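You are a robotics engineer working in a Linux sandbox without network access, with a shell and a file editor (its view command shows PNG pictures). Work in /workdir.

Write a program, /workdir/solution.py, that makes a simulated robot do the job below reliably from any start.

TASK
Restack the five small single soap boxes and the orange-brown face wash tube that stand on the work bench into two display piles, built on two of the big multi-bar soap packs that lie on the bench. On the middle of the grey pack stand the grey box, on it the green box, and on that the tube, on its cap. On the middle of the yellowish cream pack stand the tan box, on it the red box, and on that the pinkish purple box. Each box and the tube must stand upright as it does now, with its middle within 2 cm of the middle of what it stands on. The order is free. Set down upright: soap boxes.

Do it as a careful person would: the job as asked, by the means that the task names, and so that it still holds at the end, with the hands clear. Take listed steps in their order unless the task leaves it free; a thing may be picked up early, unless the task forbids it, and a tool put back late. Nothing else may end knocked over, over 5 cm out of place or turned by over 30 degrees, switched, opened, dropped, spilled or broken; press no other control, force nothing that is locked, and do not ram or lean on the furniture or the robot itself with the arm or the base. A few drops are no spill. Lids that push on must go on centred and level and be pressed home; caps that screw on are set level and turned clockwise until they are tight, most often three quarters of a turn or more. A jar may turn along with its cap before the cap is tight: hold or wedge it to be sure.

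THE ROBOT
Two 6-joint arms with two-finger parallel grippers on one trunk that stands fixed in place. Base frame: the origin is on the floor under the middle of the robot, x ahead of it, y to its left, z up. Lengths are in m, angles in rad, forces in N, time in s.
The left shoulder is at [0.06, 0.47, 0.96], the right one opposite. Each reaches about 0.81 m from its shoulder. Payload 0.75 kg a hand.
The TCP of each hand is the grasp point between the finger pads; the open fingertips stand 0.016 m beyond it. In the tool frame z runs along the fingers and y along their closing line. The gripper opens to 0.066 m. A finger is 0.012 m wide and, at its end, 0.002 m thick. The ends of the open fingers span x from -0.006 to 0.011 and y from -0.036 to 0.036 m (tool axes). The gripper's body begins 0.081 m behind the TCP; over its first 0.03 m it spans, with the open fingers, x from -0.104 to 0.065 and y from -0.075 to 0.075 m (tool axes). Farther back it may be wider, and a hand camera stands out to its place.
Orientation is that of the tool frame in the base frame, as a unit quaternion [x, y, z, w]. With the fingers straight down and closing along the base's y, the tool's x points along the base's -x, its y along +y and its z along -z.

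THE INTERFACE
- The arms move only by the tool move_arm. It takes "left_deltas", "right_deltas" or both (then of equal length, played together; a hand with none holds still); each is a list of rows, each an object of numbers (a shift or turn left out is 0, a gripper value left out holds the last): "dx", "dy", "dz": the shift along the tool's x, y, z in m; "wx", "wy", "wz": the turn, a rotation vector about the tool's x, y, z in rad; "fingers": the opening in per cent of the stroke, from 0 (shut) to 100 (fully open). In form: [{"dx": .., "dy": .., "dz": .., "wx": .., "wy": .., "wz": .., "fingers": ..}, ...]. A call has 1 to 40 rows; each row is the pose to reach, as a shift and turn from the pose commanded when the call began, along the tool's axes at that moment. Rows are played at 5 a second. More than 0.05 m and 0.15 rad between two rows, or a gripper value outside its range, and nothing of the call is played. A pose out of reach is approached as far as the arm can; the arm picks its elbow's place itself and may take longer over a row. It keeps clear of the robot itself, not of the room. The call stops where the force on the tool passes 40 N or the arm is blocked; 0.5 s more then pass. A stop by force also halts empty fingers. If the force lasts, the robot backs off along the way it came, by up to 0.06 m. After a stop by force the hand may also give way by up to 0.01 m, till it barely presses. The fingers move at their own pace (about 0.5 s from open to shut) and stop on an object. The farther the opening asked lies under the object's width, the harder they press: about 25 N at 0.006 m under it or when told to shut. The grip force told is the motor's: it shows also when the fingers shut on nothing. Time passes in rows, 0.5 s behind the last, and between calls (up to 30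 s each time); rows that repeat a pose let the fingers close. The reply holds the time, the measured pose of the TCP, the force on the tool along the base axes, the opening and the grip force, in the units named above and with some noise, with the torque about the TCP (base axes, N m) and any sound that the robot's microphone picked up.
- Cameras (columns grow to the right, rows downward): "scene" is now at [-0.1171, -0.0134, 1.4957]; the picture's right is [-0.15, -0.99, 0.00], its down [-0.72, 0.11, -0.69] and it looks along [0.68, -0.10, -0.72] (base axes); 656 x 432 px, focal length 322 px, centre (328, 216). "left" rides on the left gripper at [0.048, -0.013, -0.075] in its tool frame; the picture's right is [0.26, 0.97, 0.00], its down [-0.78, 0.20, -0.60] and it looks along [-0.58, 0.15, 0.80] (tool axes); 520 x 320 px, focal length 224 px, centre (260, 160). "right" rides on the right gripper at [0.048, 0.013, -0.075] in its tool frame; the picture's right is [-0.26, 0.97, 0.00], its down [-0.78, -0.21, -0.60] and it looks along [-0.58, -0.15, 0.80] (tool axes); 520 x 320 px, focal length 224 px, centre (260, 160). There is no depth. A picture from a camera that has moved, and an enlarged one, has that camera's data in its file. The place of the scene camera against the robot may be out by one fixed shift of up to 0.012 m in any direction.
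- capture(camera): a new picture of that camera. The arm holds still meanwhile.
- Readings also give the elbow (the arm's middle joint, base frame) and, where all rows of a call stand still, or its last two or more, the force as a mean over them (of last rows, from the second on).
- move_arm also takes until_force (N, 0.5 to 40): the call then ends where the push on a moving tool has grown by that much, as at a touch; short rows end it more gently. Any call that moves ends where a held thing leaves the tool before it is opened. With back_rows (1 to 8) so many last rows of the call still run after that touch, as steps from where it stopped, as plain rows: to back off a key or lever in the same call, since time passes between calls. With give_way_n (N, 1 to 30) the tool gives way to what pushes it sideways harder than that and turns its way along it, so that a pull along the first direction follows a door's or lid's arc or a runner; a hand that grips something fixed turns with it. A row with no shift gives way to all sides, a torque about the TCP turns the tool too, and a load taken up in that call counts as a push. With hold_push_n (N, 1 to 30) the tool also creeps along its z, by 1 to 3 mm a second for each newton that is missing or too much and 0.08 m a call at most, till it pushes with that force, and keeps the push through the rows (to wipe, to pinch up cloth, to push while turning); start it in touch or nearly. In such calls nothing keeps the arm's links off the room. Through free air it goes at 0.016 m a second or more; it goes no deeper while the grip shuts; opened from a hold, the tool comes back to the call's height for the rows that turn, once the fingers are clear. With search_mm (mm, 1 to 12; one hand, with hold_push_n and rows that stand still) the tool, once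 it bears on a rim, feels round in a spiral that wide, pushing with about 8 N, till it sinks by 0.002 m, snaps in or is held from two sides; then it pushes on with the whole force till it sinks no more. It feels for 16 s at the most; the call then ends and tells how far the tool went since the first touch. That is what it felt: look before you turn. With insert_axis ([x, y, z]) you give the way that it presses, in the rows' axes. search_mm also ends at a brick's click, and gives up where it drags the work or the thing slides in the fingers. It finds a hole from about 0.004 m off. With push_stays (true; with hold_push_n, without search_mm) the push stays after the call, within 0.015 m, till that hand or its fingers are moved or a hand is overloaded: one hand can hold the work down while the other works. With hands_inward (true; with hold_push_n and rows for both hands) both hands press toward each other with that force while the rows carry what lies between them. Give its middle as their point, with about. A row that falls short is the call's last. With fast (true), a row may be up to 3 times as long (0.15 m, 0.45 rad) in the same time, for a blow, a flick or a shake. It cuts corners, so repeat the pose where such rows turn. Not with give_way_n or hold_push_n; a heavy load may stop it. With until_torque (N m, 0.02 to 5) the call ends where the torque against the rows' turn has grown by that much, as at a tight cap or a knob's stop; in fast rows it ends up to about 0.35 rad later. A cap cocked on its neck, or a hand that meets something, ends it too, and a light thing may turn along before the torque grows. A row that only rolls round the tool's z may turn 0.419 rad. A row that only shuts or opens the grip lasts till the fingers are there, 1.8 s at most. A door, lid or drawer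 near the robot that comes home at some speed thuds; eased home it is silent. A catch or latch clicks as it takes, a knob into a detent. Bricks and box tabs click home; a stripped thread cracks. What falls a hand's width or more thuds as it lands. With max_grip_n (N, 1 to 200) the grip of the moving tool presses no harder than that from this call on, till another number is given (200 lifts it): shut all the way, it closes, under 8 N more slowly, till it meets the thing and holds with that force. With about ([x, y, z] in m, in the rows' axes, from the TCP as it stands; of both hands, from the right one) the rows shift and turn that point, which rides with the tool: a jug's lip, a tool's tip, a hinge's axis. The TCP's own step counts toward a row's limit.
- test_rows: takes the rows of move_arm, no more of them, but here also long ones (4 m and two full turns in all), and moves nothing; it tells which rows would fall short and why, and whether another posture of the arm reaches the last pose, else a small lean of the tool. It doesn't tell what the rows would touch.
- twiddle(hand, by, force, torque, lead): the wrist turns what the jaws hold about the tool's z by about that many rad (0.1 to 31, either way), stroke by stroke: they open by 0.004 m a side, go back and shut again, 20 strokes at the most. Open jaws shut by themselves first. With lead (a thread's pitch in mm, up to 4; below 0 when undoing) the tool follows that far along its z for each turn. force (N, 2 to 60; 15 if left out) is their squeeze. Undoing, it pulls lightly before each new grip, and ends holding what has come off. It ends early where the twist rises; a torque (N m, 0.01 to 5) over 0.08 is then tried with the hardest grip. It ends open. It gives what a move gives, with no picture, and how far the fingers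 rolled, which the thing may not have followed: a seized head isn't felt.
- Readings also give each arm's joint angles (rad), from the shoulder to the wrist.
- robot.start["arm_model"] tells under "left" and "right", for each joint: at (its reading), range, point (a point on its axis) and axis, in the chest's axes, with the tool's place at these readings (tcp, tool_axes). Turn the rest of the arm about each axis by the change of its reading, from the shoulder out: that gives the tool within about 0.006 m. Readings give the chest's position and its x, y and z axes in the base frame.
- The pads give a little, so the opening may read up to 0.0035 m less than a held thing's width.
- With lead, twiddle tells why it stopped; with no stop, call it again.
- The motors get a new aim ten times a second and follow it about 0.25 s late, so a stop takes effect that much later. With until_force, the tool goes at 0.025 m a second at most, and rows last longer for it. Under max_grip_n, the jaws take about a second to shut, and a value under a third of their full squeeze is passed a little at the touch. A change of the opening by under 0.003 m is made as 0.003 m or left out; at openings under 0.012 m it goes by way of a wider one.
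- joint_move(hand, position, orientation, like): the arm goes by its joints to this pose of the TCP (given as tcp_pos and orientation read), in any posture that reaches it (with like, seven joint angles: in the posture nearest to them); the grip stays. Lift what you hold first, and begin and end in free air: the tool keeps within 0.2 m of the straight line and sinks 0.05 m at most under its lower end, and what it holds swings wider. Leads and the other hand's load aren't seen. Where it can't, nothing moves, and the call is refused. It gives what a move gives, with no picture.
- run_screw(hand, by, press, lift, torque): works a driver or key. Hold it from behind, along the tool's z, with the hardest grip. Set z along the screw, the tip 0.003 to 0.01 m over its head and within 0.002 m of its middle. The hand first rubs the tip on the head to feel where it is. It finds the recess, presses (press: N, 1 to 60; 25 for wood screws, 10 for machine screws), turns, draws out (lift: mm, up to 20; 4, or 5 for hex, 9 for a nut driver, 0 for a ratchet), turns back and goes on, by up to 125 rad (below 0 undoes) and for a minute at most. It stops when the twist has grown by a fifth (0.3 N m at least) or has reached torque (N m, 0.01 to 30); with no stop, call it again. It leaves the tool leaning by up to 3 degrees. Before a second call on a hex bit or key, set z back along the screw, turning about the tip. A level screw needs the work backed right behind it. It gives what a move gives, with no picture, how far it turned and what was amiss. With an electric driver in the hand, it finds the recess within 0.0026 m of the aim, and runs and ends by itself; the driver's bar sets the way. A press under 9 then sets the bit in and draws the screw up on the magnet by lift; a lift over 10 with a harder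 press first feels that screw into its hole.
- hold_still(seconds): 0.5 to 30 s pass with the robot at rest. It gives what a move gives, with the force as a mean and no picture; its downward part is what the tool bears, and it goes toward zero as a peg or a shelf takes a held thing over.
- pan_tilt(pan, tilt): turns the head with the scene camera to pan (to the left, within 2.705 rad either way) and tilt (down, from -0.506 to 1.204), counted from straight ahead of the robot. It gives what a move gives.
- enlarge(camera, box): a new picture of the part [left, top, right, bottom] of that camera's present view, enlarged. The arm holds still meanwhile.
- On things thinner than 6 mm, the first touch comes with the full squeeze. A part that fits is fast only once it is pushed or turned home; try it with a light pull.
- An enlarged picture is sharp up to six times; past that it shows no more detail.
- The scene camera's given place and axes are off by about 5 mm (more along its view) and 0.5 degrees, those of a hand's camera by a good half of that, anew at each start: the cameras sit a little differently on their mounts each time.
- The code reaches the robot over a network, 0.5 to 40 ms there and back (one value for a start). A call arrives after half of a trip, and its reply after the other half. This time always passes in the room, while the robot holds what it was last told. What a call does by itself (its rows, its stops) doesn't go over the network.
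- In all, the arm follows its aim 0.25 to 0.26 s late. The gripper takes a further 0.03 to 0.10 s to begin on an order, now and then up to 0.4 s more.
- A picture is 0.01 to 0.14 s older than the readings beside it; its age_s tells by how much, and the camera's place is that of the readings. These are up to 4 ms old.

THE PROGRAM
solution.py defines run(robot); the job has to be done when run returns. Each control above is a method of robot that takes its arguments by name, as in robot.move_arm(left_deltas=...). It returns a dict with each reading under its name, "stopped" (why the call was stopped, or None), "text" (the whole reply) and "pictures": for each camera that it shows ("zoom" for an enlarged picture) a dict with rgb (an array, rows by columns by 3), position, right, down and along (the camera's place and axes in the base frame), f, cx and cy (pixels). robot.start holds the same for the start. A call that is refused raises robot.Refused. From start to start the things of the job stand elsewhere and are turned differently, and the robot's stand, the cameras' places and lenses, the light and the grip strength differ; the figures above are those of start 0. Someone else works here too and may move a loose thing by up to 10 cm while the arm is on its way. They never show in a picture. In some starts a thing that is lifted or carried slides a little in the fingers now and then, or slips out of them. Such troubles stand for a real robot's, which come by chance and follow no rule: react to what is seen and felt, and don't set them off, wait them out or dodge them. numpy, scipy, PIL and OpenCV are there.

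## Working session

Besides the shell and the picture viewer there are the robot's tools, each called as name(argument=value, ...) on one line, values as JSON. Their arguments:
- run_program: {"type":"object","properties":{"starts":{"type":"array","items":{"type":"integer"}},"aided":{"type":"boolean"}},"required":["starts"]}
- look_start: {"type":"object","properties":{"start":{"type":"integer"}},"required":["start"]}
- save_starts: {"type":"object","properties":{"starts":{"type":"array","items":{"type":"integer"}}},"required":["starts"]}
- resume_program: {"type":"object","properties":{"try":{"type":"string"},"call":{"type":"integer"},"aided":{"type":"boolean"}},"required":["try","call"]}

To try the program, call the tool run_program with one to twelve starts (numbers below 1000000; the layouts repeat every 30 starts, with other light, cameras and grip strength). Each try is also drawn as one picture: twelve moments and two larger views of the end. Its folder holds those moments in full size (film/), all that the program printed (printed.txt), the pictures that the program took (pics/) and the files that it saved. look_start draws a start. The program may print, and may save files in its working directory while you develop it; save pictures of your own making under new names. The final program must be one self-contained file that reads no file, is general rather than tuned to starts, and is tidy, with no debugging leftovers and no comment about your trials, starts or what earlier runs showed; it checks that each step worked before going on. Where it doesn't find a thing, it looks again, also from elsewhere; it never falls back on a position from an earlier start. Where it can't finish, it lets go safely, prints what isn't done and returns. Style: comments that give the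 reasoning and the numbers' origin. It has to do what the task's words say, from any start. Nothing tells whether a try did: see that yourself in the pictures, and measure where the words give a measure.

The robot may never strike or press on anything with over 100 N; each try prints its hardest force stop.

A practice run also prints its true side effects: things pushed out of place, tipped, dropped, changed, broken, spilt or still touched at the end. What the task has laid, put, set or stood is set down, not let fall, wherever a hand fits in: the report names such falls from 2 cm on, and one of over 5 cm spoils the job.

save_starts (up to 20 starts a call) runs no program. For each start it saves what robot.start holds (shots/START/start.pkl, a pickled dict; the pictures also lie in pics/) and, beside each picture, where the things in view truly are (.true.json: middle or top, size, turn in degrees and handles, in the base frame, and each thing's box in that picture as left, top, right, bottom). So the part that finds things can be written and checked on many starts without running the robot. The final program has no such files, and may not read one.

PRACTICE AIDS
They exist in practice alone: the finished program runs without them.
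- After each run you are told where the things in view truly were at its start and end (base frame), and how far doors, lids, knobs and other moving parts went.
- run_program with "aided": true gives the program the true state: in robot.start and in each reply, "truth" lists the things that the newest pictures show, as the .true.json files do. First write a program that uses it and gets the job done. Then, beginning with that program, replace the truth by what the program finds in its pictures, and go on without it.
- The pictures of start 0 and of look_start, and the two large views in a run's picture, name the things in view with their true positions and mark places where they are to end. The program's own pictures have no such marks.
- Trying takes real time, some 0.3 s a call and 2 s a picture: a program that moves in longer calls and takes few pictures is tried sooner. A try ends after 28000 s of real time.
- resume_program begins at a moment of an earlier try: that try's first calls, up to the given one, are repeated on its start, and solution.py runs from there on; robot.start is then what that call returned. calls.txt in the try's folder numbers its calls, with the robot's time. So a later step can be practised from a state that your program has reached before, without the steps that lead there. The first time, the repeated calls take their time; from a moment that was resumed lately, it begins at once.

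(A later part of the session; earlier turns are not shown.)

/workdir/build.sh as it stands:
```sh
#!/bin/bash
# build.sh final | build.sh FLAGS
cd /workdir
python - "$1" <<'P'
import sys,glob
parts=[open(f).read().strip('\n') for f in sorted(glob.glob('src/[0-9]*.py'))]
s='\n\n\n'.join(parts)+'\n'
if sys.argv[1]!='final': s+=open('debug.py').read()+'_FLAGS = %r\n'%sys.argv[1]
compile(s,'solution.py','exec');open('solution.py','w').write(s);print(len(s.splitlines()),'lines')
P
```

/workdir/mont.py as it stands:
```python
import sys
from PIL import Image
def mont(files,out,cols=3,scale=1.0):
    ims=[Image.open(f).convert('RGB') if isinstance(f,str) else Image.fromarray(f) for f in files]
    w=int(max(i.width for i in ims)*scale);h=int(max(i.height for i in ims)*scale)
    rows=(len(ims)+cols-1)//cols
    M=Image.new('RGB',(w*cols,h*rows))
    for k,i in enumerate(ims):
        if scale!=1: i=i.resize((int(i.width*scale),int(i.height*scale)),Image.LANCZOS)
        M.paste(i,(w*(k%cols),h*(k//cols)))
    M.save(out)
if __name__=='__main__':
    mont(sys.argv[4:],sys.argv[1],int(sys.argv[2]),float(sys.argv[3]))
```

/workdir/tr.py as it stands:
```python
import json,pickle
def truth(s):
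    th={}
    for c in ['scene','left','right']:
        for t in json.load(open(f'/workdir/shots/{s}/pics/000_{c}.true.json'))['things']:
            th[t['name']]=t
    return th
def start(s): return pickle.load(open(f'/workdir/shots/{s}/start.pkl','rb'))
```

```bash
cd /workdir && cat debug.py lib.py ed.py && ./build.sh x
```

```text
# ======== practice-only instrumentation ========
import pickle as _pk, time as _tm, traceback as _tb
_run = run
cv2.setNumThreads(1)
_TRUE={'dusty rose soap pack':'grey pack','dusty lemon soap pack':'cream pack','menthol soap box':'grey box','aloe soap box':'green box','clay face wash tube':'tube','shea soap box':'tan box','tulsi soap box':'red box','honey soap box':'purple box'}
np.set_printoptions(suppress=True, linewidth=200, precision=1)
class _Rec:
    def __init__(s, robot):
        s.r, s.start, s.Refused, s.log, s.truth, s.t, s.n, s.npic = robot, robot.start, robot.Refused, [], {}, 0, 0, 0
    def __getattr__(s, k):
        def f(**kw):
            r = getattr(s.r, k)(**kw); s.n += 1; s.t = r.get('t', s.t)
            if r.get('pictures'): s.npic += 1
            for t in r.get('truth', []) or []:
                if t['name'] in _TRUE and r.get('pictures'):
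                    n = _TRUE[t['name']]; old = s.truth.get(n); s.truth[n] = t
                    if old and n not in _G.get('busy', ()) and np.abs(np.subtract(old['centre'], t['centre'])).max() > 0.0025:
                        _p('!! truth: %s moved %s -> %s yaw %s->%s tilt %s' % (n, old['centre'], t['centre'], old['yaw'], t['yaw'], t['tilt']))
            d = {a: v for a, v in r.items() if a not in ('text',)}
            if d.get('pictures'):
                d['pictures'] = {c: dict(p, rgb=cv2.imencode('.jpg', np.ascontiguousarray(p['rgb']), [1, 95])[1]) for c, p in d['pictures'].items()}
            s.log.append((k, kw, d))
            if r.get('stopped'): _p('!! stopped', r['stopped'])
            return r
        return f
_G = {}
_OUT = []
def _p(*a):
    line = ' '.join(map(str, ('%3d %5.1f' % (_G['R'].n, _G['R'].t),) + a)); _OUT.append(line)
    open('trace.txt', 'w').write('\n'.join(_OUT) + '\n')
_print = print
def print(*a):
    _p('SAYS', *a); _print(*a)
def _f(d): return '[%.1f %.1f %.1f|%.1f %.1f %.1f]' % (*(d[:3] * 1e3), *np.degrees(d[3:]))
def _tr(th):
    t = _G['R'].truth.get(th.name)
    if t is None or th.pose is None: return ''
    return 'err %s tilt %s/%.1f' % ((th.position - t['centre']) * 1e3 - _G.get('off', 0), t['tilt'], np.degrees(tilt(th.pose)))
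def _wrap(cls, name, before, after):
    o = getattr(cls, name) if isinstance(cls, type) else cls[name]
    def f(*a, **k):
        b = before(*a, **k) if before else None
        try: r = o(*a, **k)
        except Trouble as e:
            _p('TROUBLE in', name, e, _G.get('ag')); raise
        if after: after(b, r, *a, **k)
        return r
    if isinstance(cls, type): setattr(cls, name, f)
    else: cls[name] = f
def _ev(b, r, view, thing, *a):
    _G.update(ag='b%.2f a%.0f' % (r[0], r[1] * 1e4)); _G.setdefault('all', {})[thing.name] = '%s%.2f/%.0f' % (thing.name[:4] + thing.name[-1], r[0], r[1] * 1e4)
_wrap(globals(), 'evidence', None, _ev)
def _surveyed(b, r, s):
    T = _G['R'].truth; E = [(t.position - T[n]['centre']) * 1e3 for n, t in s.things.items() if n in T and t.pose is not None]
    if E: _G['off'] = np.mean(E, 0) * [1, 1, 0]
    _p('survey', {n: None if t.pose is None else np.round(t.position[:2], 3).tolist() for n, t in s.things.items()}, _G.get('off'))
_wrap(Scene, 'first_survey', None, _surveyed)
_wrap(Scene, 'still_there', None, lambda b, r, s, th: (r < 0.6 or 'v' in _FLAGS) and _p('  still', th.name, _G['ag'], _tr(th)))
_wrap(Hand, 'sight', lambda s, *a, **k: (_G.update(all={}), s.arm.pose)[1], lambda b, r, s, th, *a, **k: _p('  sight' if r else '  MISS', th.name, _f(difference(b, s.arm.pose)), *_G['all'].values(), *(('dq', np.degrees(s.arm.errors[:6]), s.arm.errors[6:] * 1e3) if k.get('wide') else ())))
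_wrap(Hand, 'check_load', lambda s: (_G.update(ag=''), s.held)[1], lambda b, r, s, *a, **k: _p('  load', _f(difference(b, s.held, np.zeros(3))), _G['ag'], 'w%.1f' % (s.arm.width * 1e3), _tr(s.load)))
_wrap(Hand, 'watch_load', lambda s, *a: s.arm.pose @ s.held, lambda b, r, s, *a: _p('  watch', _f(difference(b, s.load.pose)), _G['ag'], _tr(s.load), s.load.position * 1e3))
_wrap(Hand, 'pick', lambda s, th, g, o: (_G.update(busy=[th.name]), _p('PICK', s.arm.side, th.name, 'lean %.0f' % np.degrees(np.arccos(-(th.pose @ g)[2, 2])), 'head %.0f' % np.degrees(np.arctan2(-(th.pose @ g)[0, 1], (th.pose @ g)[1, 1])), g[:3, 3] * 1e3, o)), None)
_wrap(Hand, 'put', lambda s, st, *a: _p('PUT', st[:3, 3] * 1e3), None)
_wrap(Hand, 'let_go', lambda s, st: _p('  letgo', _f(difference(st, s.arm.pose @ s.held))), lambda b, r, s, st: (_G['R'].truth.pop(_G['busy'][0], None) if _G.get('busy') else 0, _G.update(busy=[])))
_wrap(Job, 'next_move', None, lambda b, r, s, th, su: _p('plan', th.name, '->', r.thing.name, '%.1f' % r.cost, len(r.stands[0])))
_wrap(Scene, 'find', None, lambda b, r, s, th, *a: s.clutter is not None and _p('  find', th.name, '%.2f' % th.score, _tr(th)))
_wrap(Arm, 'follow', None, lambda b, r, s, poses, learn=True: 'm' in _FLAGS and _p('    move', len(poses), 'miss', _f(difference(poses[-1], s.pose)), 'sag', s.sag * 1e3, 'play', s.play * 1e3, '' if learn else 'CONTACT'))
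_CASES = []
def _case(name):
    def before(view, thing, *a):
        a = [[(o.name, w) for o, w in x] if isinstance(x, list) else x for x in a]
        _CASES.append((name, _G['R'].n, view.pose.copy(), view.white, view.balls, thing.name, thing.print.astype(np.float16), thing.sharpness.astype(np.float16), a))
    _wrap(globals(), name, before, None)
for _n in ('track', 'track_in_hand'): _case(_n)
def run(robot):
    R = _G['R'] = _Rec(robot); t0 = _tm.time()
    try: _run(R)
    except Exception: print(_tb.format_exc())
    _p('real %.0f s, cpu %.0f s, pictures %d, mem %d' % (_tm.time() - t0, _tm.process_time(), R.npic, __import__('resource').getrusage(0).ru_maxrss / 1024))
    if _G['R'].truth: _p('END', {n: (t['centre'], t['tilt']) for n, t in R.truth.items()})
    _pk.dump(_CASES, open('cases.pkl', 'wb'))
    _pk.dump((R.log, {k: v for k, v in robot.start.items() if k != 'pictures'}), open('log.pkl', 'wb'))
import glob,pickle
for _f in sorted(glob.glob('/workdir/src/[0-9]*.py')): exec(compile(open(_f).read(),_f,'exec'))
from mont import mont
def load(s,run='004'): return pickle.load(open(f'/workdir/runs/{run}_start{s}/log.pkl','rb'))
def tframe(t): return frame(t['centre'],turn([0,0,np.radians(t['yaw'])]))
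def draw(view,shape,T,img,col=(0,255,0)):
    P,D,_=shape.edges(T,view.eye,0.002)
    for u,v in view.project(apply(T,P)):
        if 0<=u<img.shape[1]-1 and 0<=v<img.shape[0]-1: img[int(round(v)),int(round(u))]=col
    return img
TRUE={'grey pack':'dusty rose soap pack','cream pack':'dusty lemon soap pack','grey box':'menthol soap box','green box':'aloe soap box','tube':'clay face wash tube','tan box':'shea soap box','red box':'tulsi soap box','purple box':'honey soap box'}
def mosaic(pics):
    x0=[int(round(pics[0]['cx']-p['cx'])) for p in pics]
    rgb=np.zeros((pics[0]['rgb'].shape[0],x0[-1]+656,3),np.uint8)
    for p,x in zip(pics,x0): rgb[:,x:x+656]=p['rgb']
    return dict(pics[0],rgb=rgb)
def logof(run):
    L,st=pickle.load(open(f'/workdir/runs/{run}/log.pkl','rb'))
    for k,kw,d in L:
        for c,p in (d.get('pictures') or {}).items(): p['rgb']=cv2.imdecode(p['rgb'],1)
    return L,st
def pics(run,ns,out='pics/a.png',cols=3,scale=.7,gamma=.8):
    L,_=logof(run);mont([(255*(list(L[n-1][2]['pictures'].values())[0]['rgb']/255.)**gamma).astype(np.uint8) for n in ns],out,cols,scale)
def cases(run):
    L,_=logof(run);out=[]
    for name,n,pose,white,balls,tn,pr,sh,a in pickle.load(open(f'/workdir/runs/{run}/cases.pkl','rb')):
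        TH=job_things();th=TH[tn];th.print=pr.astype(np.float32);th.sharpness=sh.astype(float)
        d=L[n-1][2];p=list(d['pictures'].values())[0];v=View(p,white=white,balls=balls);v.pose=pose;v.rgb=p['rgb']
        a=[[(TH[o],w) for o,w in x] if isinstance(x,list) else x for x in a]
        t=[t for t in d.get('truth',[]) if t['name']==TRUE[tn]]
        out.append((name,n,v,th,a,t[0] if t else None))
    return out
def show(v,th,T,others=()):
    img=(255*(v.rgb/255.)**.7).astype(np.uint8);m=unhidden(v,T,others)==0;img[m]=img[m]//2+np.array([90,0,0],np.uint8)
    P,D,_=th.shape.edges(T,v.eye,0.002)
    for u in v.project(apply(T,P)): cv2.circle(img,(int(round(u[0])),int(round(u[1]))),1,(0,0,255),-1)
    return img
def sub(p,a,b):
    p='/workdir/'+p
    s=open(p).read(); assert s.count(a)==1,(p,a,s.count(a)); open(p,'w').write(s.replace(a,b))
def cut(p,a,b,new):
    p='/workdir/'+p
    s=open(p).read(); i=s.index(a); j=s.index(b,i) if b else len(s); open(p,'w').write(s[:i]+new+s[j:])
1751 lines
```

run_program(starts=[2,3,10,11,17,22], aided=true)

```text
start 2: the program ran to its end; ended at 463 s after 477 calls; force stops 0; side effects: none; picture: runs/012_start2/film.png
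truly, at the start (base frame, m): menthol soap box middle [0.384, 0.163, 0.882], turned 90.0 degrees; dusty rose soap pack middle [0.464, 0.139, 0.879], turned -178.0 degrees; shea soap box middle [0.366, -0.171, 0.882], turned 90.0 degrees; dusty lemon soap pack middle [0.566, -0.114, 0.878], turned 148.0 degrees; aloe soap box middle [0.472, 0.335, 0.882], turned 90.0 degrees; tulsi soap box middle [0.521, -0.26, 0.882], turned 90.0 degrees; honey soap box middle [0.559, -0.367, 0.882], turned 90.0 degrees; clay face wash tube middle [0.579, 0.169, 0.935], turned -14.0 degrees
truly, at the end (base frame, m): menthol soap box middle [0.465, 0.137, 0.941], turned -58.0 degrees; dusty rose soap pack middle [0.464, 0.139, 0.879], turned -178.0 degrees; shea soap box middle [0.567, -0.113, 0.938], turned 58.0 degrees; dusty lemon soap pack middle [0.566, -0.114, 0.878], turned 148.0 degrees; aloe soap box middle [0.467, 0.138, 1.005], turned -58.0 degrees; tulsi soap box middle [0.569, -0.112, 1.002], turned -114.0 degrees; honey soap box middle [0.573, -0.113, 1.066], turned -114.0 degrees; clay face wash tube middle [0.466, 0.138, 1.122], turned 10.0 degrees
truly, parts that move: stamp's sprung foot slides from 0 (shut) to 12 (open) mm: -0 at the start, -0 to -0 on the way, -0 at the end; scan key slides from 0 (shut) to 2 (open) mm: -0 at the start, -0 to -0 on the way, -0 at the end; print key slides from 0 (shut) to 2 (open) mm: -0 at the start, -0 to -0 on the way, -0 at the end; kitchen scale tare button slides from 0 (shut) to 2 (open) mm: -0 at the start, -0 to -0 on the way, -0 at the end; top pedestal drawer slides from 0 (shut) to 455 (open) mm: 0 at the start, 0 to 0 on the way, 0 at the end; spray bottle trigger turns from 0 (shut) to 20 (open) degrees: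 -0 at the start, -0 to -0 on the way, -0 at the end
Trouble: the right arm was stopped: stopped in row 10 (right hand): the held thing left the tool; the commanded pose is now the measured one.
Both piles stand.

start 3: the program ran to its end; ended at 352 s after 363 calls; force stops 0; side effects: none; picture: runs/012_start3/film.png
truly, at the start (base frame, m): menthol soap box middle [0.476, 0.185, 0.882], turned 90.0 degrees; dusty rose soap pack middle [0.614, 0.162, 0.879], turned 100.0 degrees; shea soap box middle [0.457, -0.073, 0.882], turned 90.0 degrees; dusty lemon soap pack middle [0.606, -0.03, 0.878], turned 113.0 degrees; aloe soap box middle [0.527, 0.428, 0.882], turned 90.0 degrees; tulsi soap box middle [0.421, -0.224, 0.882], turned 90.0 degrees; honey soap box middle [0.605, -0.274, 0.882], turned 90.0 degrees; clay face wash tube middle [0.614, 0.511, 0.935], turned -14.0 degrees
truly, at the end (base frame, m): menthol soap box middle [0.616, 0.16, 0.941], turned 123.0 degrees; dusty rose soap pack middle [0.614, 0.162, 0.879], turned 100.0 degrees; shea soap box middle [0.606, -0.03, 0.938], turned 121.0 degrees; dusty lemon soap pack middle [0.606, -0.03, 0.878], turned 113.0 degrees; aloe soap box middle [0.617, 0.161, 1.005], turned -56.0 degrees; tulsi soap box middle [0.609, -0.029, 1.002], turned 54.0 degrees; honey soap box middle [0.614, -0.031, 1.066], turned 53.0 degrees; clay face wash tube middle [0.618, 0.161, 1.122], turned -56.0 degrees
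truly, parts that move: stamp's sprung foot slides from 0 (shut) to 12 (open) mm: -0 at the start, -0 to -0 on the way, -0 at the end; scan key slides from 0 (shut) to 2 (open) mm: -0 at the start, -0 to -0 on the way, -0 at the end; print key slides from 0 (shut) to 2 (open) mm: -0 at the start, -0 to -0 on the way, -0 at the end; spray bottle trigger turns from 0 (shut) to 20 (open) degrees: -0 at the start, -0 to -0 on the way, -0 at the end; kitchen scale tare button slides from 0 (shut) to 2 (open) mm: -0 at the start, -0 to -0 on the way, -0 at the end; label printer lid turns from 0 (shut) to 105 (open) degrees: -0 at the start, -0 to -0 on the way, -0 at the end; top pedestal drawer slides from 0 (shut) to 455 (open) mm: 0 at the start, 0 to 0 on the way, 0 at the end
Both piles stand.

start 10: the program ran to its end; ended at 392 s after 397 calls; force stops 0; side effects: none; picture: runs/012_start10/film.png
truly, at the start (base frame, m): menthol soap box middle [0.314, 0.1, 0.882], turned 90.0 degrees; dusty rose soap pack middle [0.481, 0.139, 0.879], turned 154.0 degrees; shea soap box middle [0.312, -0.114, 0.882], turned 90.0 degrees; dusty lemon soap pack middle [0.496, -0.037, 0.878], turned 28.0 degrees; aloe soap box middle [0.312, 0.337, 0.882], turned 90.0 degrees; tulsi soap box middle [0.396, -0.122, 0.882], turned 90.0 degrees; honey soap box middle [0.538, -0.264, 0.882], turned 90.0 degrees; clay face wash tube middle [0.419, 0.312, 0.935], turned -105.0 degrees; shelf care card middle [0.62, -0.17, 0.85], turned -90.0 degrees
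truly, at the end (base frame, m): menthol soap box middle [0.484, 0.138, 0.941], turned -55.0 degrees; dusty rose soap pack middle [0.481, 0.139, 0.879], turned 154.0 degrees; shea soap box middle [0.498, -0.036, 0.938], turned 65.0 degrees; dusty lemon soap pack middle [0.496, -0.037, 0.878], turned 28.0 degrees; aloe soap box middle [0.486, 0.138, 1.005], turned 124.0 degrees; tulsi soap box middle [0.501, -0.035, 1.002], turned 80.0 degrees; honey soap box middle [0.502, -0.035, 1.066], turned -108.0 degrees; clay face wash tube middle [0.486, 0.138, 1.122], turned -71.0 degrees
truly, parts that move: stamp's sprung foot slides from 0 (shut) to 12 (open) mm: -0 at the start, -0 to -0 on the way, -0 at the end; kitchen scale tare button slides from 0 (shut) to 2 (open) mm: -0 at the start, -0 to -0 on the way, -0 at the end; scan key slides from 0 (shut) to 2 (open) mm: -0 at the start, -0 to -0 on the way, -0 at the end; print key slides from 0 (shut) to 2 (open) mm: -0 at the start, -0 to -0 on the way, -0 at the end; top pedestal drawer slides from 0 (shut) to 455 (open) mm: 0 at the start, 0 to 0 on the way, 0 at the end; label printer lid turns from 0 (shut) to 105 (open) degrees: -0 at the start, -0 to -0 on the way, -0 at the end
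Both piles stand.

start 11: the program ran to its end; ended at 343 s after 364 calls; force stops 0; side effects: none; picture: runs/012_start11/film.png
truly, at the start (base frame, m): menthol soap box middle [0.384, 0.005, 0.882], turned 90.0 degrees; dusty rose soap pack middle [0.523, 0.144, 0.879], turned -79.0 degrees; shea soap box middle [0.527, -0.156, 0.882], turned 90.0 degrees; dusty lemon soap pack middle [0.565, -0.017, 0.878], turned 35.0 degrees; aloe soap box middle [0.397, 0.213, 0.882], turned 90.0 degrees; tulsi soap box middle [0.445, -0.301, 0.882], turned 90.0 degrees; honey soap box middle [0.538, -0.404, 0.882], turned 90.0 degrees; clay face wash tube middle [0.545, 0.275, 0.935], turned 6.0 degrees
truly, at the end (base frame, m): menthol soap box middle [0.525, 0.142, 0.941], turned 110.0 degrees; dusty rose soap pack middle [0.523, 0.144, 0.879], turned -79.0 degrees; shea soap box middle [0.569, -0.014, 0.938], turned 48.0 degrees; dusty lemon soap pack middle [0.565, -0.017, 0.878], turned 35.0 degrees; aloe soap box middle [0.527, 0.142, 1.005], turned 111.0 degrees; tulsi soap box middle [0.57, -0.013, 1.002], turned -131.0 degrees; honey soap box middle [0.573, -0.013, 1.066], turned 49.0 degrees; clay face wash tube middle [0.527, 0.141, 1.122], turned -77.0 degrees
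truly, parts that move: stamp's sprung foot slides from 0 (shut) to 12 (open) mm: -0 at the start, -0 to -0 on the way, -0 at the end; label printer lid turns from 0 (shut) to 105 (open) degrees: -0 at the start, -0 to -0 on the way, -0 at the end; scan key slides from 0 (shut) to 2 (open) mm: -0 at the start, -0 to -0 on the way, -0 at the end; kitchen scale tare button slides from 0 (shut) to 2 (open) mm: -0 at the start, -0 to -0 on the way, -0 at the end; top pedestal drawer slides from 0 (shut) to 455 (open) mm: 0 at the start, 0 to 0 on the way, 0 at the end; print key slides from 0 (shut) to 2 (open) mm: -0 at the start, -0 to -0 on the way, -0 at the end; spray bottle trigger turns from 0 (shut) to 20 (open) degrees: -0 at the start, -0 to -0 on the way, -0 at the end
Both piles stand.

start 17: the program ran to its end; ended at 1046 s after 907 calls; force stops 5, the hardest at 49 N; side effects: clay tube is still touched; picture: runs/012_start17/film.png
truly, at the start (base frame, m): menthol soap box middle [0.483, 0.01, 0.882], turned 90.0 degrees; dusty rose soap pack middle [0.634, 0.031, 0.879], turned 87.0 degrees; shea soap box middle [0.469, -0.336, 0.882], turned 90.0 degrees; dusty lemon soap pack middle [0.59, -0.144, 0.878], turned 59.0 degrees; aloe soap box middle [0.499, 0.245, 0.882], turned 90.0 degrees; tulsi soap box middle [0.573, -0.326, 0.882], turned 90.0 degrees; honey soap box middle [0.603, -0.529, 0.882], turned 90.0 degrees; clay face wash tube middle [0.607, 0.124, 0.935], turned 163.0 degrees
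truly, at the end (base frame, m): menthol soap box middle [0.635, 0.03, 0.941], turned 125.0 degrees; dusty rose soap pack middle [0.634, 0.031, 0.879], turned 87.0 degrees; shea soap box middle [0.592, -0.142, 0.938], turned -151.0 degrees; dusty lemon soap pack middle [0.59, -0.144, 0.878], turned 59.0 degrees; aloe soap box middle [0.499, 0.245, 0.882], turned 90.0 degrees; tulsi soap box middle [0.595, -0.143, 1.002], turned 44.0 degrees; honey soap box middle [0.603, -0.529, 0.882], turned 90.0 degrees; clay face wash tube middle [0.514, 0.423, 0.936], turned 124.0 degrees; wad of shrink film middle [0.9, 0.253, 0.855], its own corners [[0.883, 0.241, 0.85], [0.918, 0.284, 0.858], [0.927, 0.262, 0.859], [0.875, 0.222, 0.852]], 24% lying open
truly, parts that move: stamp's sprung foot slides from 0 (shut) to 12 (open) mm: -0 at the start, -0 to -0 on the way, -0 at the end; kitchen scale tare button slides from 0 (shut) to 2 (open) mm: -0 at the start, -0 to -0 on the way, -0 at the end; scan key slides from 0 (shut) to 2 (open) mm: -0 at the start, -0 to -0 on the way, -0 at the end; print key slides from 0 (shut) to 2 (open) mm: -0 at the start, -0 to -0 on the way, -0 at the end; spray bottle trigger turns from 0 (shut) to 20 (open) degrees: -0 at the start, -0 to -0 on the way, -0 at the end
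Trouble: the tube has slipped out.
Trouble: the left arm was stopped: stopped in row 13 (left hand): the force on the tool passed its limit at 49 N (the readings are from after the stop); the commanded pose is now the measured one.
Trouble: the left arm was stopped: stopped in row 13 (left hand): the force on the tool passed its limit at 46 N (the readings are from after the stop); the commanded pose is now the measured one.
Trouble: the left arm was stopped: stopped in row 13 (left hand): the force on the tool passed its limit at 45 N (the readings are from after the stop); the commanded pose is now the measured one.
Trouble: the left arm was stopped: stopped in row 13 (left hand): the force on the tool passed its limit at 46 N (the readings are from after the stop); the commanded pose is now the measured one.
Trouble: the left arm was stopped: stopped in row 13 (left hand): the force on the tool passed its limit at 46 N (the readings are from after the stop); the commanded pose is now the measured one.

start 22: the program ran to its end; ended at 333 s after 349 calls; force stops 0; side effects: none; picture: runs/012_start22/film.png
truly, at the start (base frame, m): menthol soap box middle [0.449, 0.151, 0.882], turned 90.0 degrees; dusty rose soap pack middle [0.595, 0.264, 0.879], turned -16.0 degrees; shea soap box middle [0.458, -0.019, 0.882], turned 90.0 degrees; dusty lemon soap pack middle [0.605, 0.008, 0.878], turned -23.0 degrees; aloe soap box middle [0.472, 0.397, 0.882], turned 90.0 degrees; tulsi soap box middle [0.619, -0.275, 0.882], turned 90.0 degrees; honey soap box middle [0.458, -0.227, 0.882], turned 90.0 degrees; clay face wash tube middle [0.5, 0.481, 0.935], turned -1.0 degrees
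truly, at the end (base frame, m): menthol soap box middle [0.595, 0.262, 0.941], turned 90.0 degrees; dusty rose soap pack middle [0.595, 0.264, 0.879], turned -16.0 degrees; shea soap box middle [0.607, 0.007, 0.938], turned 121.0 degrees; dusty lemon soap pack middle [0.605, 0.008, 0.878], turned -23.0 degrees; aloe soap box middle [0.596, 0.262, 1.005], turned -83.0 degrees; tulsi soap box middle [0.61, 0.007, 1.002], turned 61.0 degrees; honey soap box middle [0.613, 0.007, 1.066], turned 53.0 degrees; clay face wash tube middle [0.597, 0.263, 1.122], turned 22.0 degrees
truly, parts that move: stamp's sprung foot slides from 0 (shut) to 12 (open) mm: -0 at the start, -0 to -0 on the way, -0 at the end; scan key slides from 0 (shut) to 2 (open) mm: -0 at the start, -0 to -0 on the way, -0 at the end; kitchen scale tare button slides from 0 (shut) to 2 (open) mm: -0 at the start, -0 to -0 on the way, -0 at the end; spray bottle trigger turns from 0 (shut) to 20 (open) degrees: -0 at the start, -0 to -0 on the way, -0 at the end; print key slides from 0 (shut) to 2 (open) mm: -0 at the start, -0 to -0 on the way, -0 at the end; label printer lid turns from 0 (shut) to 105 (open) degrees: -0 at the start, -0 to -0 on the way, -0 at the end; top pedestal drawer slides from 0 (shut) to 455 (open) mm: 0 at the start, 0 to 0 on the way, 0 at the end
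Both piles stand.
```

```bash
cd /workdir && cut -c1-230 runs/012_start17/trace.txt | grep -v "  load\|  watch\|  sight" | head -80
```

```text
 21   9.9 survey {'red box': [0.573, -0.319], 'purple box': [0.603, -0.523], 'tan box': [0.468, -0.329], 'green box': [0.498, 0.253], 'tube': [0.607, 0.132], 'cream pack': [0.589, -0.136], 'grey pack': [0.632, 0.039], 'grey box': 
 55  57.7 plan grey box -> tube 14.5 132
 55  57.7 plan tan box -> tan box 1.7 48
 59  65.7 PICK right tan box lean 45 head -90 [0. 0. 0.] 0.066
 76  86.4 PUT [ 588.8 -136.1  937.5]
 90  97.2   letgo [2.0 1.0 0.1|0.3 -0.6 -0.2]
104 104.6 plan grey box -> tube 14.5 156
104 104.6 plan red box -> red box 1.5 48
107 115.7 PICK right red box lean 45 head 89 [0. 0. 0.] 0.066
124 133.3 PUT [ 591.1 -135.4 1001.5]
136 141.7   letgo [1.5 -0.2 1.2|0.5 -0.9 -0.4]
151 150.6 plan grey box -> tube 14.5 168
151 150.6 plan purple box -> purple box 15.4 168
155 162.3 PICK left tube lean 53 head -17 [ 0.  0. 25.] 0.06
171 180.5 PUT [520. 440. 935.]
178 187.5   letgo [0.9 -1.7 0.1|-0.8 -0.2 0.4]
192 195.1 plan grey box -> grey box 5.8 48
192 195.1 plan purple box -> purple box 15.4 168
196 207.2 PICK left grey box lean 60 head -90 [ 0.  0. 12.] 0.066
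216 226.6 PUT [632.3  38.6 940.5]
230 237.3   letgo [1.0 -0.1 2.2|-0.4 -0.2 0.4]
245 247.0 plan green box -> tube 13.6 168
245 247.0 plan purple box -> purple box 15.4 168
248 259.4 PICK left tube lean 75 head -59 [0. 0. 5.] 0.066
263 277.0 PUT [520. 440. 935.]
271 285.1   letgo [1.6 -1.2 0.0|-0.7 -0.3 0.3]
285 293.2 plan green box -> tube 13.5 168
285 293.2 plan purple box -> purple box 15.4 168
288 306.5 PICK left tube lean 75 head -59 [0. 0. 5.] 0.066
301 319.6 PUT [520. 440. 935.]
312 330.2   letgo [1.4 0.4 -0.1|-0.4 -0.5 0.3]
326 338.8 plan green box -> tube 13.5 168
326 338.8 plan purple box -> purple box 15.4 168
329 352.9 PICK left tube lean 75 head -60 [0. 0. 5.] 0.066
343 366.5 PUT [520. 440. 935.]
352 375.2   letgo [0.4 -1.1 -0.2|-0.8 -0.5 -0.0]
366 383.6 plan green box -> tube 13.5 168
366 383.6 plan purple box -> purple box 15.4 168
369 396.7 PICK left tube lean 75 head -60 [0. 0. 5.] 0.066
383 410.4 PUT [520. 440. 935.]
390 417.6   letgo [1.7 1.3 -0.7|-0.8 0.0 0.7]
404 426.2 plan green box -> tube 13.5 168
404 426.2 plan purple box -> purple box 15.4 168
407 439.7 PICK left tube lean 75 head -60 [0. 0. 5.] 0.066
420 452.6 PUT [520. 440. 935.]
428 460.7   letgo [1.1 0.0 -0.6|-0.4 -0.3 0.1]
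442 469.3 plan green box -> tube 13.5 168
442 469.3 plan purple box -> purple box 15.4 168
445 483.9 PICK left tube lean 75 head -60 [0. 0. 5.] 0.066
458 496.2 PUT [520. 440. 935.]
466 504.2   letgo [2.3 1.0 0.2|-0.5 -0.8 0.5]
480 512.8 plan green box -> tube 13.5 168
480 512.8 plan purple box -> purple box 15.4 168
483 529.7 PICK left tube lean 75 head -59 [0. 0. 5.] 0.066
497 543.5 PUT [520. 440. 935.]
506 552.2   letgo [1.9 0.8 -0.3|-0.7 -0.2 0.4]
520 560.8 plan green box -> tube 13.5 168
520 560.8 plan purple box -> purple box 15.4 168
523 576.0 PICK left tube lean 75 head -60 [0. 0. 5.] 0.066
537 590.0 PUT [520. 440. 935.]
545 598.1   letgo [2.6 0.4 -0.0|-0.3 -0.6 0.4]
559 606.7 plan green box -> tube 13.5 168
559 606.7 plan purple box -> purple box 15.4 168
562 621.8 PICK left tube lean 75 head -59 [0. 0. 5.] 0.066
575 635.6 PUT [520. 440. 935.]
584 644.7   letgo [1.9 -0.8 -0.4|-0.5 -0.7 0.4]
598 653.0 plan green box -> tube 13.5 168
598 653.0 plan purple box -> purple box 15.4 168
601 666.0 PICK left tube lean 75 head -59 [0. 0. 5.] 0.066
614 679.1 PUT [520. 440. 935.]
621 686.0   letgo [1.1 0.6 -0.3|-0.4 -0.2 0.4]
635 694.3 plan green box -> tube 13.5 168
635 694.3 plan purple box -> purple box 15.4 168
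638 708.6 PICK left tube lean 75 head -59 [0. 0. 5.] 0.066
652 722.2 PUT [520. 440. 935.]
660 730.1   letgo [1.0 -0.1 -0.7|-0.6 0.0 0.4]
674 738.7 plan green box -> tube 13.5 168
674 738.7 plan purple box -> purple box 15.4 168
677 752.4 PICK left tube lean 75 head -60 [0. 0. 5.] 0.066
690 765.6 PUT [520. 440. 935.]
```

View /workdir/runs/012_start17/film.png

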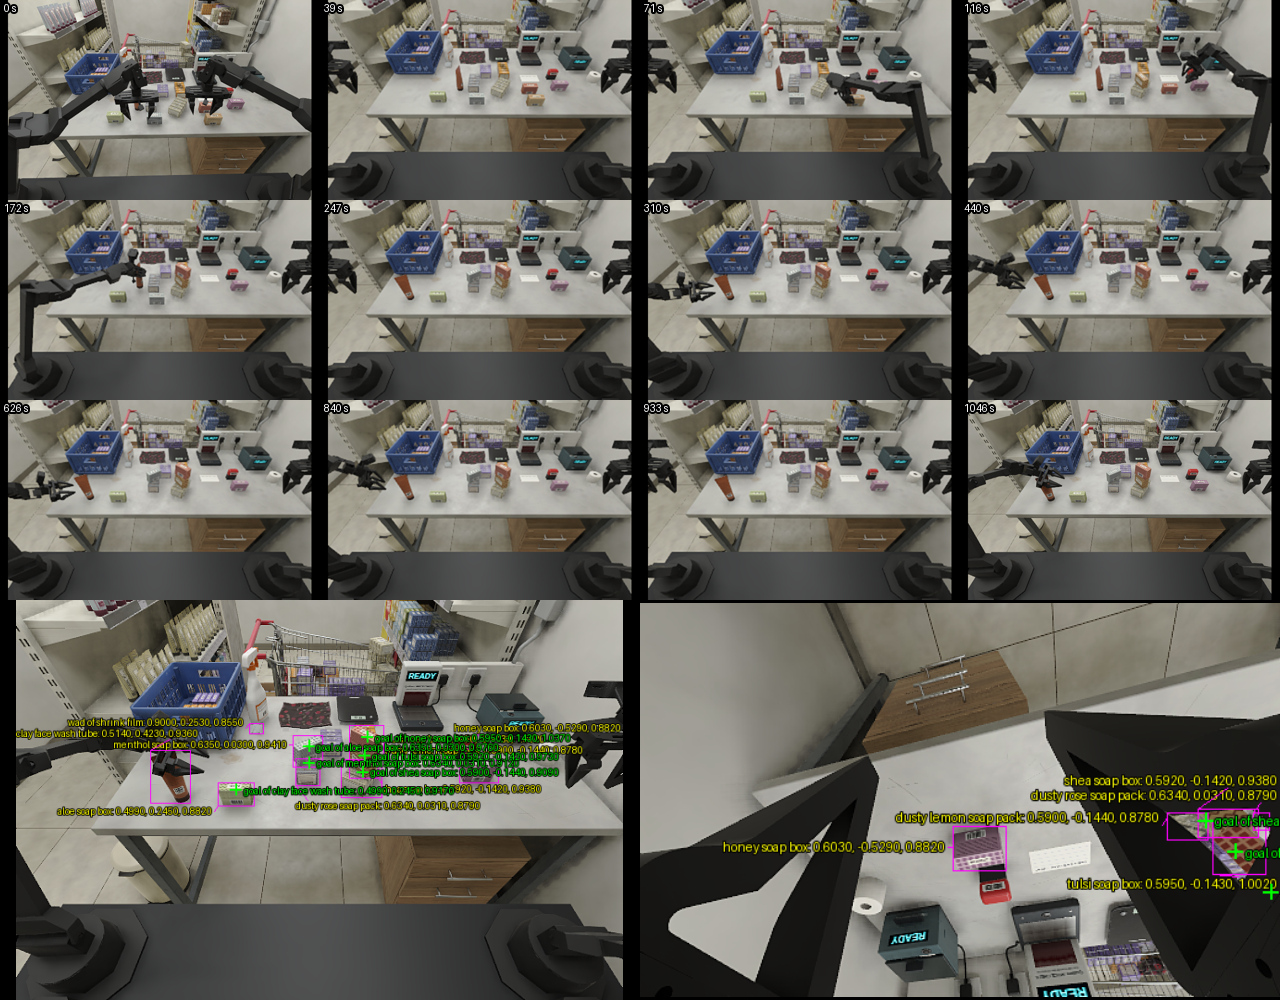

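```bash
cd /workdir && cut -c1-230 runs/012_start17/trace.txt | tail -60; cat t12.py; cat t19.py
```

```text
769 856.2   watch [-0.0 -0.0 0.0|-0.0 0.0 -0.0] b0.97 a65 err [-0.3  0.9 -0.2] tilt 0/0.3 [520.  440.3 940.8]
772 859.6   letgo [1.2 -0.7 -0.3|-0.2 -0.3 -0.1]
786 868.1 plan green box -> tube 13.4 168
786 868.1 plan purple box -> purple box 15.4 168
789 881.8   sight tube [-0.0 0.2 -0.0|-0.0 -0.0 -0.0] tubee0.95/109 greex0.58/29 dq [ 0.9 -0.  -0.1 -2.3  0.7 -5.1] [ 2.2  7.6 -2.2  0.6 -0.7 -2.8]
789 881.8 PICK left tube lean 75 head -60 [0. 0. 5.] 0.066
792 885.8   sight tube [0.0 0.0 0.0|-0.0 -0.0 0.0] tubee0.94/41
794 887.5   sight tube [0.0 0.0 -0.0|-0.0 -0.0 -0.0] tubee0.90/41
796 889.2   sight tube [0.0 -0.0 0.0|-0.0 -0.0 -0.0] tubee0.89/22
798 890.5   load [0.3 0.7 0.4|-0.1 0.0 0.1] b0.97 a68 w32.2 err [ 0.2  1.1 -0.4] tilt 0/0.1
800 892.6   load [31.1 0.0 10.8|0.1 1.8 -0.1] b0.90 a83 w24.6 err [-0.3  1.1 -0.2] tilt 1/1.7
801 895.4 TROUBLE in check_load the tube has slipped out 
801 895.4 SAYS Trouble: the tube has slipped out.
817 900.6   find tube 0.80 
817 900.6 plan green box -> green box 7.4 48
817 900.6 plan purple box -> purple box 15.4 168
820 918.4   sight green box [-1.0 1.0 0.4|-0.0 -0.0 -0.0] greex1.20/57 greyk0.47/77 greyx0.77/24 dq [ 0.9 -0.2 -0.  -2.3  0.7 -5.1] [ 1.8  9.3 -2.5  0.7 -0.8 -2.7]
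820 918.4 PICK left green box lean 60 head -90 [18.  0. 12.] 0.055
821 922.4 !! stopped stopped in row 13 (left hand): the force on the tool passed its limit at 49 N (the readings are from after the stop); the commanded pose is now the measured one
822 923.1 TROUBLE in follow the left arm was stopped: stopped in row 13 (left hand): the force on the tool passed its limit at 49 N (the readings are from after the stop); the commanded pose is now the measured one b0.77 a24
822 923.1 TROUBLE in pick the left arm was stopped: stopped in row 13 (left hand): the force on the tool passed its limit at 49 N (the readings are from after the stop); the commanded pose is now the measured one b0.77 a24
822 923.1 SAYS Trouble: the left arm was stopped: stopped in row 13 (left hand): the force on the tool passed its limit at 49 N (the readings are from after the stop); the commanded pose is now the measured one.
838 928.4   find tube 0.80 
838 928.4 plan green box -> green box 7.6 48
838 928.4 plan purple box -> purple box 15.4 168
841 950.3   sight green box [-0.1 0.2 0.1|-0.0 -0.0 0.0] greex1.20/57 greyk0.50/74 greyx0.78/24 dq [ 0.9 -0.2 -0.  -2.4  0.7 -5.1] [ 1.8  9.7 -2.6  0.7 -0.8 -2.7]
841 950.3 PICK left green box lean 60 head -90 [18.  0. 12.] 0.055
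842 954.3 !! stopped stopped in row 13 (left hand): the force on the tool passed its limit at 46 N (the readings are from after the stop); the commanded pose is now the measured one
843 955.0 TROUBLE in follow the left arm was stopped: stopped in row 13 (left hand): the force on the tool passed its limit at 46 N (the readings are from after the stop); the commanded pose is now the measured one b0.78 a24
843 955.0 TROUBLE in pick the left arm was stopped: stopped in row 13 (left hand): the force on the tool passed its limit at 46 N (the readings are from after the stop); the commanded pose is now the measured one b0.78 a24
843 955.0 SAYS Trouble: the left arm was stopped: stopped in row 13 (left hand): the force on the tool passed its limit at 46 N (the readings are from after the stop); the commanded pose is now the measured one.
860 960.4   find tube 0.80 
860 960.4 plan green box -> green box 7.6 48
860 960.4 plan purple box -> purple box 15.4 168
863 980.8   sight green box [0.1 0.1 -0.0|-0.0 -0.0 0.0] greex1.20/57 greyk0.51/73 greyx0.76/24 dq [ 0.9 -0.2 -0.  -2.4  0.7 -5.1] [ 1.9  9.8 -2.6  0.7 -0.8 -2.7]
863 980.8 PICK left green box lean 60 head -90 [18.  0. 12.] 0.055
864 984.5 !! stopped stopped in row 13 (left hand): the force on the tool passed its limit at 45 N (the readings are from after the stop); the commanded pose is now the measured one
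865 985.2 TROUBLE in follow the left arm was stopped: stopped in row 13 (left hand): the force on the tool passed its limit at 45 N (the readings are from after the stop); the commanded pose is now the measured one b0.76 a24
865 985.2 TROUBLE in pick the left arm was stopped: stopped in row 13 (left hand): the force on the tool passed its limit at 45 N (the readings are from after the stop); the commanded pose is now the measured one b0.76 a24
865 985.2 SAYS Trouble: the left arm was stopped: stopped in row 13 (left hand): the force on the tool passed its limit at 45 N (the readings are from after the stop); the commanded pose is now the measured one.
881 990.5   find tube 0.80 
881 990.5 plan green box -> green box 7.6 48
881 990.5 plan purple box -> purple box 15.4 168
884 1011.5   sight green box [-0.0 -0.0 -0.0|-0.0 0.0 -0.0] greex1.20/57 greyk0.51/78 greyx0.79/24 dq [ 0.9 -0.2 -0.  -2.4  0.7 -5.1] [ 1.8  9.8 -2.6  0.7 -0.8 -2.7]
884 1011.5 PICK left green box lean 60 head -90 [18.  0. 12.] 0.055
885 1015.3 !! stopped stopped in row 13 (left hand): the force on the tool passed its limit at 46 N (the readings are from after the stop); the commanded pose is now the measured one
886 1016.0 TROUBLE in follow the left arm was stopped: stopped in row 13 (left hand): the force on the tool passed its limit at 46 N (the readings are from after the stop); the commanded pose is now the measured one b0.79 a24
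886 1016.0 TROUBLE in pick the left arm was stopped: stopped in row 13 (left hand): the force on the tool passed its limit at 46 N (the readings are from after the stop); the commanded pose is now the measured one b0.79 a24
886 1016.0 SAYS Trouble: the left arm was stopped: stopped in row 13 (left hand): the force on the tool passed its limit at 46 N (the readings are from after the stop); the commanded pose is now the measured one.
902 1021.4   find tube 0.80 
902 1021.4 plan green box -> green box 7.6 48
902 1021.4 plan purple box -> purple box 15.4 168
905 1041.2   sight green box [-0.0 0.0 0.0|-0.0 -0.0 -0.0] greex1.20/57 greyk0.49/75 greyx0.78/24 dq [ 0.9 -0.2 -0.  -2.4  0.6 -5.1] [ 1.8  9.9 -2.6  0.7 -0.8 -2.7]
905 1041.2 PICK left green box lean 60 head -90 [18.  0. 12.] 0.055
906 1045.3 !! stopped stopped in row 13 (left hand): the force on the tool passed its limit at 46 N (the readings are from after the stop); the commanded pose is now the measured one
907 1046.0 TROUBLE in follow the left arm was stopped: stopped in row 13 (left hand): the force on the tool passed its limit at 46 N (the readings are from after the stop); the commanded pose is now the measured one b0.78 a24
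907 1046.0 TROUBLE in pick the left arm was stopped: stopped in row 13 (left hand): the force on the tool passed its limit at 46 N (the readings are from after the stop); the commanded pose is now the measured one b0.78 a24
907 1046.0 SAYS Trouble: the left arm was stopped: stopped in row 13 (left hand): the force on the tool passed its limit at 46 N (the readings are from after the stop); the commanded pose is now the measured one.
907 1046.0 real 1335 s, cpu 326 s, pictures 562, mem 610
907 1046.0 END {'grey pack': ([0.634, 0.031, 0.879], 0), 'cream pack': ([0.59, -0.144, 0.878], 0), 'green box': ([0.499, 0.245, 0.882], 0), 'purple box': ([0.603, -0.529, 0.882], 0), 'tan box': ([0.592, -0.142, 0.938], 0), 'red bo
# offline planning on all layouts
from t10 import *
from tr import truth,start
import os,sys
def clutter(s):
    f=f'pics/clut{s}.pkl'
    if not os.path.exists(f):
        S=Scene(Fake(load(s)),[]);S.aim_head();S.first_survey();pickle.dump((S.clutter.astype(np.float32),S.on_bench,S.walls,S.plain.pose),open(f,'wb'))
    return pickle.load(open(f,'rb'))
class R: pass
def world(s):
    r=R();r.start=start(s);J=Job(r);S=J.scene;T=truth(s)
    S.clutter,S.on_bench,S.walls,p=clutter(min(s,11));S.plain=R();S.plain.eye=p[:3,3]
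    for n,t in S.things.items(): t.pose=tframe(T[TRUE[n]])
    if s>11:
        S.clutter=S.clutter*0+1;S.walls=(-.72,.7);S.on_bench=((MAP_X[:,None]>min(t.position[0] for t in S.things.values())-.05)&(np.abs(MAP_Y)<.7)).astype(np.uint8)
    return J
def simulate(J):
    S=J.scene;out=[]
    for h in J.hands:
        h.true_up=lambda:0;h.cur=h.home;h.arm.width=.037
        def look(th,hd,ln=.4,h=h):
            V=h.planner.viewpoint(th,hd,.4);h.bad='' if h.planner.route(h.home,V) is not None else 'A';h.cur=V;return True
        def pick(th,g,o,h=h):
            if h.planner.route(h.cur,th.pose@g@frame((0,0,-BACK))) is None: h.bad+='B'
        h.look_at=look;h.pick=pick
    for k in range(10):
        st=J.open_steps()
        if not st: return out
        try: p=J.fetch(st)
        except Trouble as e: return out+[str(e)]
        h,th=p.hand,p.thing;c=h.planner.costs(th,p.stands[0],(p.grasp[None],np.array([p.opening]),0),S.placed(th),True)[:,0]+p.stands[1];stand=p.stands[0][c.argmin()]
        H0=th.pose@p.grasp;H1=stand@p.grasp
        if h.planner.route(frame(LIFT*UP)@H0,frame(HOVER*UP)@H1,th,np.linalg.inv(p.grasp)) is None: h.bad+='C'
        th.pose=stand
        if h.planner.route(H1@frame((0,0,-BACK)),h.home) is None: h.bad+='D'
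        out.append('%s %s%s%3d %4.1f%s'%(th.name[:4],h.arm.side[0],'>' if len(p.stands[0])==48 else '_',np.degrees(np.arcsin(-H0[2,0])),p.cost,h.bad))
    return out+['LOOP']
if __name__=='__main__':
  for s in (map(int,sys.argv[1:]) if sys.argv[1:] else range(30)):
    t0=time.time();print('%2d'%s,'|'.join(simulate(world(s))),'%.0fs'%(time.time()-t0))
from t12 import *
def plot(J,size=420):
    img=np.full((300,620,3),255,np.uint8)
    P=lambda p:(int(310-p[1]*size),int(300-(p[0]-0.15)*size))
    cl=J.scene.clutter[:,:,2]<0.005
    for i,j in np.argwhere(cl): cv2.circle(img,P((MAP_X[i],MAP_Y[j])),2,(200,200,200),-1)
    col={'red box':(220,0,0),'purple box':(200,0,200),'tan box':(200,160,90),'green box':(0,170,0),'tube':(255,120,0),'cream pack':(220,220,100),'grey pack':(120,120,120),'grey box':(0,0,0)}
    for t,p in J.scene.placed():
        cv2.fillConvexPoly(img,cv2.convexHull(np.array([P(c) for c in apply(p,t.shape.corners)])),col[t.name])
    return img
if __name__=='__main__':
  ims=[]
  for s in map(int,sys.argv[1:]):
    im=plot(world(s));cv2.putText(im,str(s),(5,25),0,.8,(0,0,255),2);ims.append(im)
  mont(ims,'pics/a.png',3,.8)
```

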